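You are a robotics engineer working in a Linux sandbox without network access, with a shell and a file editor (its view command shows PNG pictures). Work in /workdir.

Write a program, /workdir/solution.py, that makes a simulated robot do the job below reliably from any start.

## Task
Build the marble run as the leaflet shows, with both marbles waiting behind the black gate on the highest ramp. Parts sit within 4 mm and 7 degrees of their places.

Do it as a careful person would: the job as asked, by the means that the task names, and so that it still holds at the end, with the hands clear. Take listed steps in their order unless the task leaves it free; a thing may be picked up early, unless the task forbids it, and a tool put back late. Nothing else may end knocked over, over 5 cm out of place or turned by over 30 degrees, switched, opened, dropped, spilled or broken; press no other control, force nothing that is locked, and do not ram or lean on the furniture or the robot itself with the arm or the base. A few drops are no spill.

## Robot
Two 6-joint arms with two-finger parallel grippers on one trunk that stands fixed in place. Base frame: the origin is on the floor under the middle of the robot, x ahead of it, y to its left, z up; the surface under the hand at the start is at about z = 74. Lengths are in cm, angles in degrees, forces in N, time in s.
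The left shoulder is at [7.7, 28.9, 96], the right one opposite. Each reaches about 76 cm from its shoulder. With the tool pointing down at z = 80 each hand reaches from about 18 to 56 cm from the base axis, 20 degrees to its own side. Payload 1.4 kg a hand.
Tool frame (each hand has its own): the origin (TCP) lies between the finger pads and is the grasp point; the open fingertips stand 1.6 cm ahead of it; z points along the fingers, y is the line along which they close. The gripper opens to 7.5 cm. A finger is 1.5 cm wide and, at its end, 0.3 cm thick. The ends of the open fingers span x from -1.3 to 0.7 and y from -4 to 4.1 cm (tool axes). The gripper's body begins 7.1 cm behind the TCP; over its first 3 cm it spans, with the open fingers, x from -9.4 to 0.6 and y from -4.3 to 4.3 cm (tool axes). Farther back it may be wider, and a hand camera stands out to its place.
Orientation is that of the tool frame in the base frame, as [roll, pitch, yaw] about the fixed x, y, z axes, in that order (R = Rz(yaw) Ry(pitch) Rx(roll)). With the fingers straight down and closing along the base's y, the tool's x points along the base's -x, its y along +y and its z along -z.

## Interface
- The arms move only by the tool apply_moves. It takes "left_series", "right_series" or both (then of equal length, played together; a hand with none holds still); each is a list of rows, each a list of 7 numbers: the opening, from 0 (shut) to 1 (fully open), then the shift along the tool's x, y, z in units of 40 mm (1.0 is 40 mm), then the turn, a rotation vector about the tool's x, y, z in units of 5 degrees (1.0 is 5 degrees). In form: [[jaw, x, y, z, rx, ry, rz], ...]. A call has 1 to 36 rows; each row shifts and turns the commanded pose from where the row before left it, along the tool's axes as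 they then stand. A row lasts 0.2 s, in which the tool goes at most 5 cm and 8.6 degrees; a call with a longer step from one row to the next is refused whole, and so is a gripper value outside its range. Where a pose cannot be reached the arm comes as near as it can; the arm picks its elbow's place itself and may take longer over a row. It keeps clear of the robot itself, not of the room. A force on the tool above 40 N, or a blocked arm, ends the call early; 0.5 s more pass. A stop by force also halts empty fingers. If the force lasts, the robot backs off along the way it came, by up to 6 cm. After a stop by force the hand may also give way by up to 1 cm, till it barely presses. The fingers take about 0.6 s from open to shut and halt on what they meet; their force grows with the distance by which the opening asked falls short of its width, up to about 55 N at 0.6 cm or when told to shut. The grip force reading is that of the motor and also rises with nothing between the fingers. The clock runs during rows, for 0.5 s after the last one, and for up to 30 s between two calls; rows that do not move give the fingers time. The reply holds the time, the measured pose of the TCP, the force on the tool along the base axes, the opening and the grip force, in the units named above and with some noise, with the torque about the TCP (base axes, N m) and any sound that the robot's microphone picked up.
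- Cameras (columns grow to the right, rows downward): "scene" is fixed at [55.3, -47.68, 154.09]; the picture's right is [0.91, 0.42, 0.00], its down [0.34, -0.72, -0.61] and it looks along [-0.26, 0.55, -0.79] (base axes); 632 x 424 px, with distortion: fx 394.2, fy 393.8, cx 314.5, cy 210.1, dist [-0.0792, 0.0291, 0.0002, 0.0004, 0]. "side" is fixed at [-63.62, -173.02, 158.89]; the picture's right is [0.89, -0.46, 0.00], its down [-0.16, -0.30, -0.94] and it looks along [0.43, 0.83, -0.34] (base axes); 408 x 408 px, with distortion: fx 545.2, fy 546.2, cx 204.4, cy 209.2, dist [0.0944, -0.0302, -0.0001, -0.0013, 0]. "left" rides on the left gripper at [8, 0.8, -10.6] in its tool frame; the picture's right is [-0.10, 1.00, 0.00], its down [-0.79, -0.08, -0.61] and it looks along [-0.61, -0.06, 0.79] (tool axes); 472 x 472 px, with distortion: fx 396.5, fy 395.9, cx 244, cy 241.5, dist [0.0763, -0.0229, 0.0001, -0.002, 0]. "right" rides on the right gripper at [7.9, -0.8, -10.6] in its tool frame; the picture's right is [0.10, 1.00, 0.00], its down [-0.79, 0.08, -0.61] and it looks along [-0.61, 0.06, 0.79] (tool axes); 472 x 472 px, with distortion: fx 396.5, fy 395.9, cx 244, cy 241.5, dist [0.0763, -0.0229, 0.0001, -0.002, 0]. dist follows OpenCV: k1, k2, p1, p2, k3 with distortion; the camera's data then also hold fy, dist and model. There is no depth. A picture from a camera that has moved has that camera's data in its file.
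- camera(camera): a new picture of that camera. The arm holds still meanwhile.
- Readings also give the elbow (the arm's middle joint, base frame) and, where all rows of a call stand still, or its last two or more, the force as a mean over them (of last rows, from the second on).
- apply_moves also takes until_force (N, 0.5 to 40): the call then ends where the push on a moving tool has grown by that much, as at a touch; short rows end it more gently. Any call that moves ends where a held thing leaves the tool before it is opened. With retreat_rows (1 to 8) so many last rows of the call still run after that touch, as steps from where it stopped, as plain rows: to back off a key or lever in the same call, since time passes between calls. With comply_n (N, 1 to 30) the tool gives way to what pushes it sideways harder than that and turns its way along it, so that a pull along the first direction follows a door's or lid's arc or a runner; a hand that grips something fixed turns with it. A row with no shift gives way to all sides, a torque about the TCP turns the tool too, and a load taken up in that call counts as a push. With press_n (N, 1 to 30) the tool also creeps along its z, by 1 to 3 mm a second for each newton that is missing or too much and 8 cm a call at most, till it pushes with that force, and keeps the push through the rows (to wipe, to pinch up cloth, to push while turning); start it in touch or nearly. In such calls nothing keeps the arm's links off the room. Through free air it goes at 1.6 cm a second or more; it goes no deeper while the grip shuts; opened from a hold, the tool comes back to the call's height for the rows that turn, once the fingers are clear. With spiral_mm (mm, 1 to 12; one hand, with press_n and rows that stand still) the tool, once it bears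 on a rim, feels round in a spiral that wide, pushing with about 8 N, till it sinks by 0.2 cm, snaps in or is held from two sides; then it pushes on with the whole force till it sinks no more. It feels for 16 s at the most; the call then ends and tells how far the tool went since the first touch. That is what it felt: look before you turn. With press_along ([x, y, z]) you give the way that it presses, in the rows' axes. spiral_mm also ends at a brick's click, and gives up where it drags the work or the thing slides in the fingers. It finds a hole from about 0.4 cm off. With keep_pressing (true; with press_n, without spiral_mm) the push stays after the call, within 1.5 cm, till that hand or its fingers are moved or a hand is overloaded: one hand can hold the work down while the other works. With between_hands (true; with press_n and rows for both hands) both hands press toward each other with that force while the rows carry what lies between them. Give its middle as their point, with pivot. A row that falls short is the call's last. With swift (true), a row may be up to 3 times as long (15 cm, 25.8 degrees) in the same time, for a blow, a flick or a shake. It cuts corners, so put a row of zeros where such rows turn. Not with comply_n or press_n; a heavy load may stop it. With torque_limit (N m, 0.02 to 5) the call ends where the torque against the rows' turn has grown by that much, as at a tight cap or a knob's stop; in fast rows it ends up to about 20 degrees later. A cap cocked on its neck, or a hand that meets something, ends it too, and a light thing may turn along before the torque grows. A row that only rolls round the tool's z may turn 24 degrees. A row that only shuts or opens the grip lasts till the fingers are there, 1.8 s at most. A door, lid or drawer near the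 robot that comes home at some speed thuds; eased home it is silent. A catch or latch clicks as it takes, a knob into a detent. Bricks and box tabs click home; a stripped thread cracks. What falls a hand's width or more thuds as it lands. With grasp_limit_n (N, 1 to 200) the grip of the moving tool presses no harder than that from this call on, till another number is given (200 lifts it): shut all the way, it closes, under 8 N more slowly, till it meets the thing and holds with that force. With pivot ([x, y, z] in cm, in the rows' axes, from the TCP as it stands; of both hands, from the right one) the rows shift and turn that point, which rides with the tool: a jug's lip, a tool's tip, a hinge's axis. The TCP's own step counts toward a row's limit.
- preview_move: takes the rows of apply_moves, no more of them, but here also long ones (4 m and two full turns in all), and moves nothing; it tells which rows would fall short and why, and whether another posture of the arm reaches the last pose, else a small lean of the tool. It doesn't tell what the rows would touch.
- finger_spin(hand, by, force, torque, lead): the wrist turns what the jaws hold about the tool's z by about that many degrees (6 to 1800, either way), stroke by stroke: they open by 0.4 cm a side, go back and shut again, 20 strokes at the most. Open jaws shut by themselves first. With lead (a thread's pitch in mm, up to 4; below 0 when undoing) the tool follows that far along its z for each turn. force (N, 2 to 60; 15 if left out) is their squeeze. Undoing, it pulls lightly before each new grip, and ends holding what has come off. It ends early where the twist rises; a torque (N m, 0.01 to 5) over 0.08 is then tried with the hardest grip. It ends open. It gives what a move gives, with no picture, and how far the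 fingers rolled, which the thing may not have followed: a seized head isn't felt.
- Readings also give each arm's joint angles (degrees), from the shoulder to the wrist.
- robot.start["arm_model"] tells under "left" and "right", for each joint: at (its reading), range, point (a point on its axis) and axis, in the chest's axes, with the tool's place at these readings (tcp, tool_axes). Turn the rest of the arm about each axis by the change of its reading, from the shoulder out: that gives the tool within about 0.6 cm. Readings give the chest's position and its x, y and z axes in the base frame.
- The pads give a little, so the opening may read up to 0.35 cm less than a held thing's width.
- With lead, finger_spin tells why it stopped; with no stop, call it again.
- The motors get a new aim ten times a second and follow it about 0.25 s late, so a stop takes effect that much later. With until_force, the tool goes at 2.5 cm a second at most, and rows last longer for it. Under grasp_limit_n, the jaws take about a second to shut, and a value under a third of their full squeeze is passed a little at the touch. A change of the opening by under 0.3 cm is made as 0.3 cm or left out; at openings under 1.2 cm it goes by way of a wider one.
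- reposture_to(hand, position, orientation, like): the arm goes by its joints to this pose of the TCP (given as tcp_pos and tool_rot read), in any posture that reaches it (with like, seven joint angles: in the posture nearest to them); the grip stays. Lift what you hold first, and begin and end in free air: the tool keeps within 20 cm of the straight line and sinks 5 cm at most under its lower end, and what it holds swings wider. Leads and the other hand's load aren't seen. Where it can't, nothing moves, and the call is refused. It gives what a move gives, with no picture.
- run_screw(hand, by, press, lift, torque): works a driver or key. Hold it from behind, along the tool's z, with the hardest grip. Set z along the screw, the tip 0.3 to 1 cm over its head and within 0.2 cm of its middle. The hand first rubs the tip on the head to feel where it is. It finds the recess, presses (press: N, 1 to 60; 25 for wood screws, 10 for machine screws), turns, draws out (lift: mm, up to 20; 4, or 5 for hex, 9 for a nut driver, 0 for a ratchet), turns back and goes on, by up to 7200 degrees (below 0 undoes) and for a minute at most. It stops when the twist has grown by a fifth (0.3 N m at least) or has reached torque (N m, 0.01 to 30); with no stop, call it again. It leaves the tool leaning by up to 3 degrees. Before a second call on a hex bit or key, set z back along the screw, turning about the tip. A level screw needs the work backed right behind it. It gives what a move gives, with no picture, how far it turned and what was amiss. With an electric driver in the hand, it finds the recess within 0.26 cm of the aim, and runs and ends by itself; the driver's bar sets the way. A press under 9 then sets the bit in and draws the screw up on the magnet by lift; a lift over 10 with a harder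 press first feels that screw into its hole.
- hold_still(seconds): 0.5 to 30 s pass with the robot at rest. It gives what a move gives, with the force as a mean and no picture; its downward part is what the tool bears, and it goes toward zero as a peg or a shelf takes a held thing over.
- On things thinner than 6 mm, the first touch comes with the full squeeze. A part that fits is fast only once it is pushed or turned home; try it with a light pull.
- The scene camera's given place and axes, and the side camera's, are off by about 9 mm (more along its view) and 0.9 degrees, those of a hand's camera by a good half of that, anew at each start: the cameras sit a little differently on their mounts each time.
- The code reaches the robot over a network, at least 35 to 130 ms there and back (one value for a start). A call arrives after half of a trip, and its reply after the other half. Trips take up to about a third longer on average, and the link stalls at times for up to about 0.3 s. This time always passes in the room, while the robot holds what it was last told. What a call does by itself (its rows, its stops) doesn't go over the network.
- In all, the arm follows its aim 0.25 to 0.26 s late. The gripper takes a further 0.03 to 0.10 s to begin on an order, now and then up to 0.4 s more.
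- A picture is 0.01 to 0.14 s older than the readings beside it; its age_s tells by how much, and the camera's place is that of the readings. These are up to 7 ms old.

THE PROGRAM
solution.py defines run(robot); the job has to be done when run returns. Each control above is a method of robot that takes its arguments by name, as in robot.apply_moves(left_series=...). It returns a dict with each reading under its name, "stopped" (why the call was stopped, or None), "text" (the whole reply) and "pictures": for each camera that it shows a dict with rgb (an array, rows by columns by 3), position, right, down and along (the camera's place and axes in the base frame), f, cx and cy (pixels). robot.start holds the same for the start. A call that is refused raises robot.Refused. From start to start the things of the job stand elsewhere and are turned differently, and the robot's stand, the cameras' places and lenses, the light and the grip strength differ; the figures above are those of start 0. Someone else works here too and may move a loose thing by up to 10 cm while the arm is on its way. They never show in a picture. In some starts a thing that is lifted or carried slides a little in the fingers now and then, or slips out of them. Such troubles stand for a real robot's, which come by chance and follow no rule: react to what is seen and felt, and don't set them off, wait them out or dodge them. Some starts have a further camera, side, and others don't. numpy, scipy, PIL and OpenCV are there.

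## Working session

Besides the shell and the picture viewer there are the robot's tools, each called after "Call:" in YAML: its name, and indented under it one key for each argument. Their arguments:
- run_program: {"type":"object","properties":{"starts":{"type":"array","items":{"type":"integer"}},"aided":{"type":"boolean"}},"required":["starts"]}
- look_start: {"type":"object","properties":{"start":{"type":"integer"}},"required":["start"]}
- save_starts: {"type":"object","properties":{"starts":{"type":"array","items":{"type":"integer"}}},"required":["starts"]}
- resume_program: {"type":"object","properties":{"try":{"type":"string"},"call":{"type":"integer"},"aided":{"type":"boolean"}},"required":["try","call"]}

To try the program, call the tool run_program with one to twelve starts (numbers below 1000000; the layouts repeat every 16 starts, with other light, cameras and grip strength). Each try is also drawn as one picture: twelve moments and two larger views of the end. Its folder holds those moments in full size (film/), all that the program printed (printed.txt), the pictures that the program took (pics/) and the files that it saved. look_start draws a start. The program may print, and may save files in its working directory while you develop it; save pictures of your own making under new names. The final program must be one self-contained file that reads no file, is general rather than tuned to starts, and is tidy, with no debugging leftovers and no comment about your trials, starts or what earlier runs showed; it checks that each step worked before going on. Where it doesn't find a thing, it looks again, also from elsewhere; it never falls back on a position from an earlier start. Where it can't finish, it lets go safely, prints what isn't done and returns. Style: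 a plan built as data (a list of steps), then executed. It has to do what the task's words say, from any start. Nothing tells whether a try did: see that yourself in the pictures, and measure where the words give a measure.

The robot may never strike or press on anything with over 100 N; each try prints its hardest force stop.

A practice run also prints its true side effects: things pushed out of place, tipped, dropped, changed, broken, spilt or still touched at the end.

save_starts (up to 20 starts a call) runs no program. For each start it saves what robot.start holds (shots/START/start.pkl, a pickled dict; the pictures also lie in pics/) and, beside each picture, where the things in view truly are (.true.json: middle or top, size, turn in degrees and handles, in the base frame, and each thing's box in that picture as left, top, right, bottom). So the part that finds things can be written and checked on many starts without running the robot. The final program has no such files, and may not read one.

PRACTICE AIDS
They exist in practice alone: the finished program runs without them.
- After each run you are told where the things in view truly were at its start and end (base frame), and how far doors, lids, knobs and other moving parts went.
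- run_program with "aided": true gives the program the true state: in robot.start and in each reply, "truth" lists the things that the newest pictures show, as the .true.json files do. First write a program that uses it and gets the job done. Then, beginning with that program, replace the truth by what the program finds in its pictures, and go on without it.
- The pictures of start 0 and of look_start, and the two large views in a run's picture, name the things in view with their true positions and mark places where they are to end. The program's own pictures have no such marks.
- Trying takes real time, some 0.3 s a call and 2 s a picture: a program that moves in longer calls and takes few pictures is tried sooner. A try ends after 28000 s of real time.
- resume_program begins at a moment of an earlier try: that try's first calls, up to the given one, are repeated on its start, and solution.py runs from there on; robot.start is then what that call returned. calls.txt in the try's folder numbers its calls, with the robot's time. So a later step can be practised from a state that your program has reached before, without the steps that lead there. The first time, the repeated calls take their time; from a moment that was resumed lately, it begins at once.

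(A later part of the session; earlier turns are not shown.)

View /workdir/tmp/m.png

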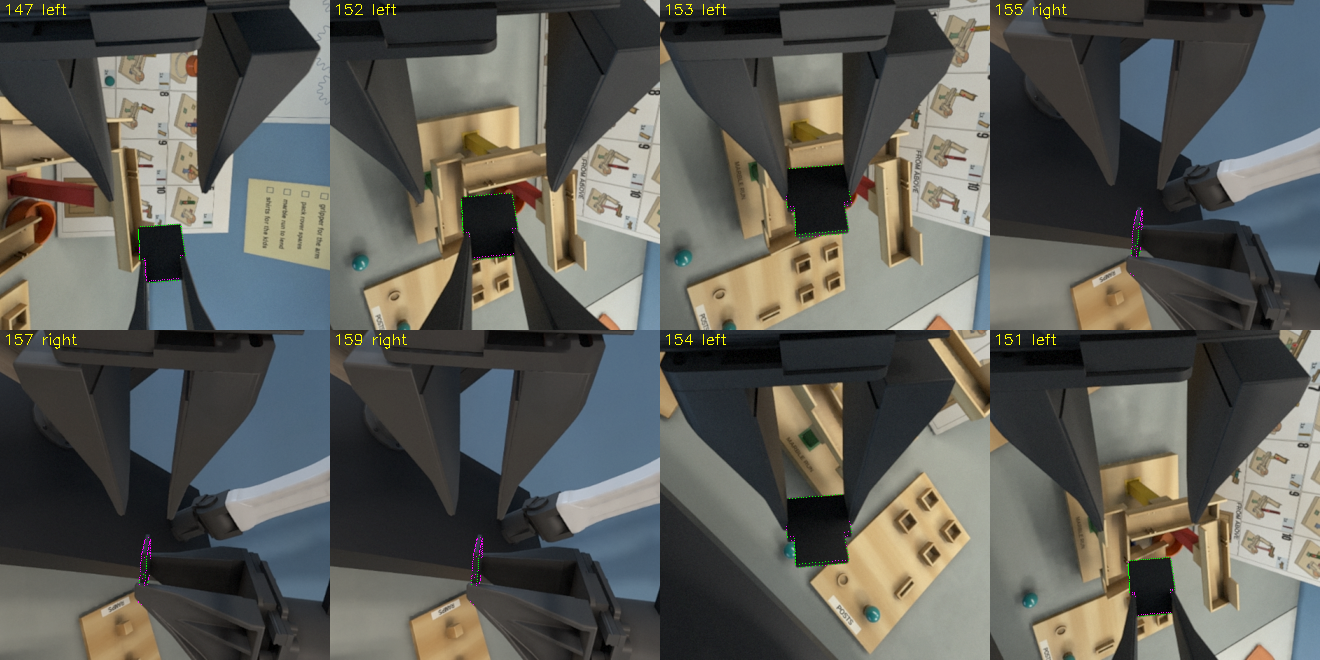

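```bash
cd /workdir && wc -l src/*.py
```

```text
   135 src/a_geom.py
   478 src/b_vision.py
   242 src/c_parts.py
    97 src/d_chain.py
   243 src/e_arm.py
   328 src/f_world.py
   257 src/g_plan.py
   516 src/h_job.py
    11 src/head.py
  2307 total
```

```bash
cd /workdir && cat src/head.py src/a_geom.py src/c_parts.py
```

```text
import collections
import functools
import heapq
import itertools
import math

import cv2
import numpy as np
from scipy import ndimage
from scipy.spatial import ConvexHull
from scipy.spatial.transform import Rotation
# ---------------------------------------------------------------- geometry

EX, EY, EZ = np.eye(3)


def unit(v):
    v = np.asarray(v, float)
    return v / np.maximum(np.linalg.norm(v, axis=-1, keepdims=True), 1e-12)


def dot(a, b):
    return (a * b).sum(axis=-1)


def turn(vector):
    """Rotation matrix of a rotation vector in degrees."""
    return cv2.Rodrigues(np.radians(np.asarray(vector, float)))[0]


def turn_of(matrix):
    """Rotation vector, in degrees, of a rotation matrix."""
    return Rotation.from_matrix(matrix).as_rotvec(degrees=True)


def pose(place=(0, 0, 0), axes=None):
    m = np.eye(4)
    m[:3, 3] = place
    if axes is not None:
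        m[:3, :3] = axes
    return m


def flat(x, y, z, yaw=0.0):
    return pose((x, y, z), turn((0, 0, yaw)))


def inverse(m):
    return np.linalg.inv(m)


def apply(m, points):
    """Points moved by a pose, or by each of several poses."""
    place = m[:3, 3] if m.ndim == 2 else m[..., None, :3, 3]
    return np.asarray(points, float) @ np.swapaxes(m[..., :3, :3], -1, -2) + place


def nudge(six):
    """Pose of a shift (cm) and a rotation vector (degrees)."""
    return pose(six[:3], turn(six[3:]))


def six_of(m):
    return np.concatenate([m[..., :3, 3], turn_of(m[..., :3, :3])], axis=-1)


def swung(m, six, centre):
    """A pose shifted, and turned about a point, along the room's axes."""
    return pose(centre) @ nudge(six) @ pose(-np.asarray(centre)) @ m


def gap(a, b):
    """Distance (cm) and angle (degrees) between two poses."""
    d = six_of(inverse(a) @ b)
    return np.linalg.norm(d[:3]), np.linalg.norm(d[3:])


def yaw_of(m):
    return math.degrees(math.atan2(m[1, 0], m[0, 0]))


def tilt_of(m):
    return math.degrees(math.acos(np.clip(m[2, 2], -1, 1)))


def wrap(angle, period=360.0):
    return (angle + period / 2) % period - period / 2


def raised(m, height):
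    return pose((0, 0, height)) @ m


def backed(tool, distance):
    return tool @ pose((0, 0, -distance))


def withdrawn(tool, distance):
    """The tool moved away from what is between its fingers: halfway between back and up."""
    way = unit(tool[..., 2, :3] * (1, 0, 1) - 1.01 * EZ)
    out = np.array(tool)
    out[..., :3, 3] += distance * (tool[..., :3, :3] @ way[..., None])[..., 0]
    return out


class Solid:
    """A convex body: the hull of some corners."""

    def __init__(self, corners):
        self.corners = np.asarray(corners, float)
        planes = np.unique(ConvexHull(self.corners).equations.round(5), axis=0)
        self.normals, self.offsets = planes[:, :3], planes[:, 3]
        self.middle = (self.corners.min(0) + self.corners.max(0)) / 2
        self.radius = np.linalg.norm(self.corners - self.middle, axis=1).max()

    def distance(self, points):
        """Lower bound of the distance to the body; below zero inside it."""
        return (points @ self.normals.T + self.offsets).max(axis=-1)

    def blocks(self, eye, points):
        """Which of the points the body hides from the eye."""
        start = self.normals @ eye + self.offsets
        rate = (points - eye) @ self.normals.T
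        rate[np.abs(rate) < 1e-9] = 1e-9
        at = -start / rate
        enter = np.where(rate < 0, at, 0).max(axis=1)
        leave = np.where(rate > 0, at, 1).min(axis=1)
        return np.minimum(leave, 1) > np.maximum(enter, 0)

    def edges(self):
        """Each edge as its two ends and the normals of its two faces."""
        on = np.abs(self.corners @ self.normals.T + self.offsets) < 1e-3
        for i, j in itertools.combinations(range(len(self.corners)), 2):
            faces = self.normals[on[i] & on[j]]
            if len(faces) == 2:
                yield self.corners[i], self.corners[j], faces[0], faces[1]


def block(xs, ys, zs, frame=None):
    corners = np.array(list(itertools.product(xs, ys, zs)), float)
    return Solid(corners if frame is None else apply(frame, corners))


def circle(radius, z=0.0, count=16, at=(0, 0)):
    a = (np.arange(count) + 0.5) * 2 * np.pi / count
    return np.c_[at[0] + radius * np.cos(a), at[1] + radius * np.sin(a), np.full(count, z)]
# ---------------------------------------------------------------- the parts (cm)

TABLE, BOARD, DECK = 74.0, 74.9, 76.6       # tops of the table, the parts boards and the base
POSTS = {'blue': 5.8, 'green': 9.4, 'yellow': 13.0, 'red': 16.6}
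SOCKETS = {'blue': flat(6, -1, 0, 90), 'green': flat(-1, -6, 0, 0),     # x: the way its ramp runs
           'yellow': flat(-6, 1, 0, -90), 'red': flat(1, 6, 0, 180)}
RING = (6.0, 6.6)
PEGS = [(0.6, y) for y in (-8.8, -2.4, 4.0, 10.4)]
HOMES = {'ramp': ('ramp board', [flat(*peg, 0.3, yaw) for peg in PEGS for yaw in (0, 180)]),
         'gate': ('post board', [flat(4.5, -2.5, 0)])}
SOCKET_DEPTH, COLLAR_DEPTH, SLOT, MARBLE = 2.0, 2.1, 2.84, 1.25
FALL = math.tan(math.radians(8))
TROUGH = np.array([[1, 0, 0, 0], [0, 1, 0, 0], [-FALL, 0, 1, 2.43], [0, 0, 0, 1]])

PAD = (0, 0, 0.6)                           # the middle of the grip, in the tool's frame
Grasp = collections.namedtuple('Grasp', 'tool width opening cost')


def finger_rings(opening, side):
    """A finger's sections from its end back to the palm, in the tool's frame."""
    sections = [(1.55, -0.55, 0.27), (-1.2, -3.0, 0.75), (-4.0, -5.5, 1.9), (-6.6, -9.4, 2.5)]
    return np.array([[(x, side * (opening / 2 + y), z)
                      for x, y in ((0.58, 0), (0.58, thick), (back, 0.3), (back, 0))]
                     for z, back, thick in sections])


@functools.lru_cache(None)
def gripper(opening):
    """The hand's body at an opening, and dots all over it."""
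    body = Shape()
    body.solids = [block((-9.4, 0.6), (-4.5, 4.5), (-10.1, -6.6)),
                   block((-8.6, -0.2), (-4.2, 4.2), (-14, -10.1)),
                   block((-0.2, 8), (-1.2, 1.2), (-12.6, -11.2)),
                   block((6.8, 9.4), (-2, 2), (-12.2, -9.4))]
    dots = []
    for solid in body.solids:
        sides = zip(solid.corners.min(0), solid.corners.max(0))
        grid = np.array(list(itertools.product(*(np.linspace(a, b, math.ceil((b - a) / 2.2) + 1)
                                                 for a, b in sides))))
        dots += list(grid[solid.distance(grid) > -0.01])
    for side in (-1, 1):
        rings = finger_rings(opening, side)
        for low, high, rows in zip(rings, rings[1:], (5, 3, 3)):
            body.solids.append(Solid(np.r_[low, high]))
            for inner, outer, outer_back, inner_back in np.linspace(low, high, rows + 1):
                count = math.ceil((inner[0] - inner_back[0]) / 1.5) + 1
                dots += [*np.linspace(inner, inner_back, count), *np.linspace(outer, outer_back, count)]
    return body, np.unique(np.round(dots, 3), axis=0)


def hand_dots(opening):
    """Dots all over the hand, and a margin for each that grows away from the fingertips."""
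    dots = gripper(round(opening, 1))[1]
    return dots, 0.7 * ramp_up(-dots[:, 2], 1, 8)


def hand_shape(opening, own):
    """What of a hand can hide things from a camera: from its own, the palm and fingers alone."""
    shape, solids = Shape(), gripper(round(opening, 1))[0].solids
    shape.solids = solids[:1] + solids[4:] if own else solids
    return shape


def finger_edges(opening):
    """The outline of the two fingers as their own hand's camera sees it."""
    edges = Shape(step=0.2)
    outer = np.array([(0.57, 0.27, 1.3), (0.585, 0.74, -1.2), (0.595, 1.9, -4.0)])
    outer[0, 1] = 0.305
    inner = np.array([(-0.64, 0, 1.4), (-1.775, 0, 0.14), (-5.5, 0.25, -4.0)])
    end = np.array([(0.57, 0.03, 1.51), (0.57, 0.24, 1.51)])
    for side in (-1, 1):
        for line, out in ((outer, side * EY), (inner, -side * EY), (end, EZ)):
            line = (line + (0, opening / 2, 0)) * (1, side, 1)
            for a, b in zip(line, line[1:]):
                for point in edges.along(a, b):
                    edges.add_samples([point, unit(b - a), out, out], Shape.OUTER, '')
    return edges


def grasps(point, across, way, leans, width, gap=1.3, depth=0.6, cost=0.0):
    """Grasps that close across a point, coming in along a way that leans about the closing line."""
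    for side, lean in itertools.product((1, -1), leans):
        y, z = side * across, turn(across * lean) @ way
        tool = pose(point, np.c_[np.cross(y, z), y, z]) @ pose((0.15, 0, -depth))
        yield Grasp(tool, width, min(width + gap, 7.5), cost + min(abs(lean), 90) / 150)


class Kind:
    """What a sort of part looks like, how it can lie and how it can be held."""

    def __init__(self, shape, solids=None, turns=(0,), flips=(), holds=(), weight_at=None, step=0.5,
                 force=45):
        self.shape, self.solids, self.step, self.force = shape, solids or shape.solids, step, force
        self.hider = shape
        corners = np.concatenate([solid.corners for solid in self.solids])
        self.corners, self.box = corners, block(*zip(corners.min(0), corners.max(0)))
        self.hull, self.middle, self.radius = Solid(corners), self.box.middle, self.box.radius
        edges = [np.linspace(a, b, math.ceil(np.linalg.norm(b - a) / 1.5) + 1)
                 for solid in self.solids for a, b, _, _ in solid.edges()]
        dots = np.concatenate(edges)
        self.dots = dots[np.unique(np.round(dots / 0.7), axis=0, return_index=True)[1]]
        self.same = np.array([pose(axes=turn(EZ * yaw) @ turn(flip))
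                              for flip in (0 * EX, *flips) for yaw in turns])
        self.period = 360 / len(turns)
        self.grasps = [grasp for grasp in holds if self.takes(grasp)]
        self.rests = self.resting(self.middle if weight_at is None else np.array(weight_at))

    def distance(self, points, radii=0):
        """Distance of points, or balls, from the part; from its box where that is far enough."""
        out = self.box.distance(points)
        near = out - radii < 4
        if near.any():
            out[near] = np.min([solid.distance(points[near]) for solid in self.solids], axis=0)
        return out - radii

    def takes(self, grasp):
        """Whether the hand fits round the part, open and shut."""
        _, shut = gripper(grasp.width + 0.1)
        palm = shut[shut[:, 2] < -6]
        return (self.distance(apply(grasp.tool, shut)).min() > 0.02
                and self.distance(apply(grasp.tool, palm)).min() > 0.6)

    def resting(self, centre):
        """The poses in which the part can lie on a level surface, upright first."""
        hull, downs, rests = self.hull, [], []
        for k in np.argsort(hull.normals[:, 2]):
            normal, offset = hull.normals[k], hull.offsets[k]
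            foot = centre - (centre @ normal + offset + 0.01) * normal
            known = any((self.same[:, :3, :3] @ normal @ down > 0.97).any() for down in downs)
            if hull.distance(foot) < -0.005 and not known:
                downs.append(normal)
                axes = Rotation.align_vectors([-EZ], [normal])[0].as_matrix()
                rests.append(pose((0, 0, -offset), axes))
        return rests

    def yaws(self, rest):
        """The turns about the vertical at which the part, lying so, looks different."""
        if not len(self.shape.rows):
            return [0]
        alike = sum((rest @ same @ inverse(rest))[2, 2] > 0.99 for same in self.same)
        span = np.hypot(*(apply(rest, self.corners) - apply(rest, self.middle))[:, :2].T).max()
        count = 1 if alike > 8 else math.ceil(2 * np.pi / alike * span / self.step / 1.3)
        return np.arange(count) * 360 / alike / count

    def levelled(self, place):
        """The pose set straight, if it is close to one in which the part can lie."""
        ups = np.array([(place @ same @ inverse(rest))[:3, 2] for rest in self.rests for same in self.same])
        up = ups[ups[:, 2].argmax()]
        if up[2] < 0.99 or not len(self.shape.rows):
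            return place
        return swung(place, np.r_[0, 0, 0, np.degrees(np.cross(up, EZ))], apply(place, self.middle))


def make_base():
    shape = Shape([block((-10, 10), (-10, 10), (-2.3, 0))], 'wood', 0.5)
    shape.solids, shape.step = [block((-10, 10), (-10, 10), (-2.3, -0.08))], 0.35
    for colour, socket in SOCKETS.items():
        for half, z, up, out, tint in ((1.5, 0.1, 1, 1, colour), (1.5, 0, -1, 1, colour), (1.09, 0.1, 1, -1, '')):
            shape.add_square(half, z, up, out, Shape.FAINT, tint, socket[:2, 3])
    shape.step = 0.6
    for radius, out in ((3.3, 1), (3.0, -1)):
        shape.add_circle(radius, 0.42, 1, out, Shape.OUTER, 'white', RING)
    return Kind(shape, [block((-10, 10), (-10, 10), (TABLE - DECK, 0))], step=0.7)


def make_board(length, fittings):
    shape = Shape([block((-8, 8), (-length / 2, length / 2), (-0.9, 0))], 'wood', 0.6)
    shape.add([block((x - a, x + a), (y - b, y + b), (0, height))
               for x, y, a, b, height in fittings], '')
    kind = Kind(shape, step=0.8)
    kind.hider = Shape()
    kind.hider.solids = shape.solids[1:]
    return kind


def make_leaflet():
    sheet = block((-21, 21), (0, 0.2), (0, 29.7), pose(axes=turn((-26.8, 0, 0))))
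    return Kind(Shape([sheet], 'white', 1.2), step=1.5,
                solids=[sheet, Solid(np.r_[sheet.corners, [(-15, 19.3, 0), (15, 19.3, 0)]])])


def make_post(colour):
    half = POSTS[colour] / 2
    holds = [*grasps((0, 0, half - 1.3), EY, -EZ, range(-100, 101, 10), 2.0, gap=1.6),
             *grasps((0, 0, max(half - 4.5, 0)), EY, -EZ, range(-120, 121, 15), 2.0, gap=1.6, cost=1.0)]
    return Kind(Shape([block((-1, 1), (-1, 1), (-half, half))], colour, 0.2, 0.115),
                turns=(0, 90, 180, 270), flips=[180 * EX], holds=holds, step=0.4)


def make_ramp():
    high, low = -6.9, 5.7
    collar = np.array(list(itertools.product((-1.46, 1.46), (-1.46, 1.46), (0.0, 1.0))))
    collar[:, 2] *= TROUGH[2, 3] - FALL * collar[:, 0]
    solids = [block((high, low), (-1.9, 1.9), (0, 0.31), TROUGH),
              block((high, low), (1.6, 1.9), (0, 1.6), TROUGH),
              block((high, low), (-1.9, -1.6), (0, 1.6), TROUGH),
              block((high, high + 4.3), (-1.9, -1.6), (0, 3.1), TROUGH),
              block((high, high + 0.3), (-1.9, 1.9), (0, 1.6), TROUGH), Solid(collar)]
    ribs = [block((SLOT + 0.25 * a, SLOT + 0.45 * a), (1.36 * b, 1.6 * b), (0.31, 1.58), TROUGH)
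            for a in (-1, 1) for b in (-1, 1)]
    holds = []
    for x, cost in ((0, 0), (-1.6, 0.4), (1.6, 0.5), (-4.8, 1.2), (4.4, 1.4)):
        holds += grasps(apply(TROUGH, (x, 0, 0.8)), EY, -EZ, range(-170, 181, 10), 3.8, cost=cost)
    for side in (-1, 1):
        holds += grasps((0, 0, 1.0), EX, side * EY, range(-90, 91, 15), 2.92, cost=2.0)
    return Kind(Shape(solids + ribs), solids, holds=holds, weight_at=(-0.8, 0, 2.9))


def make_cup():
    shape = Round(2.95, 2.8, 'orange', 0.3)
    for radius, z, up, out in ((2.95, 2.8, 1, 1), (2.65, 2.8, 1, -1), (2.95, 0, -1, 1)):
        shape.add_circle(radius, z, up, out, Shape.OUTER, 'orange')
    holds = [*grasps((0, 0, 1.7), EY, -EZ, range(-60, 61, 15), 5.9, gap=1.6),
             *grasps((0, 0, 1.1), EY, -EZ, range(120, 241, 30), 5.9, gap=1.6)]
    return Kind(shape, turns=range(0, 360, 15), holds=holds, force=18)


def make_gate():
    solids = [block((-0.2, 0.2), (-1.55, 1.55), (0, 2.3)), block((-0.2, 0.2), (-1.2, 1.2), (2.3, 3.7))]
    holds = [*grasps((0, 0, 3.2), EY, -EZ, range(-70, 71, 10), 2.4, gap=1.6, depth=0.9),
             *grasps((0, 0, 3.0), EX, -EZ, range(-70, 71, 10), 0.4, gap=1.8, cost=0.8),
             *grasps((0, 0, 0.8), EY, -EZ, range(-170, 181, 20), 3.1, depth=1.2, cost=1.0),
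             *grasps((0, 0, 0.8), EX, -EZ, range(90, 271, 30), 0.4, gap=1.8, cost=1.0)]
    return Kind(Shape(solids, 'black', 0.15, 0.1), turns=(0, 180), holds=holds, step=0.3)


def make_marble():
    holds = list(grasps((0, 0, 0), EY, -EZ, [0], 2.5, gap=1.6, depth=0.85))[:1]
    kind = Kind(Round(MARBLE, 0, 'teal', 0.15), turns=range(0, 360, 15), holds=holds, step=0.4,
                flips=[lean * EY for lean in range(-60, 61, 15) if lean], force=15)
    kind.rests = [pose((0, 0, MARBLE))]
    return kind


def make_kinds():
    holders = [(x, y, 1.5, 1.5, 1.4) for x in (-4, 3.5) for y in (5, 11)]
    holders += [(4.5, -2.5, 0.67, 2.03, 0.9), (2.5, -9.8, 0.8, 0.8, 0.3), (-4.5, -9.8, 0.8, 0.8, 0.3)]
    pegs = [(x, y, 1.0, 1.0, 2.3) for x, y in PEGS]
    return {'base': make_base(), 'leaflet': make_leaflet(),
            'post board': make_board(28, holders), 'ramp board': make_board(27, pegs),
            'cup': make_cup(), 'ramp': make_ramp(), 'gate': make_gate(), 'marble': make_marble(),
            **{colour + ' post': make_post(colour) for colour in POSTS}}
```

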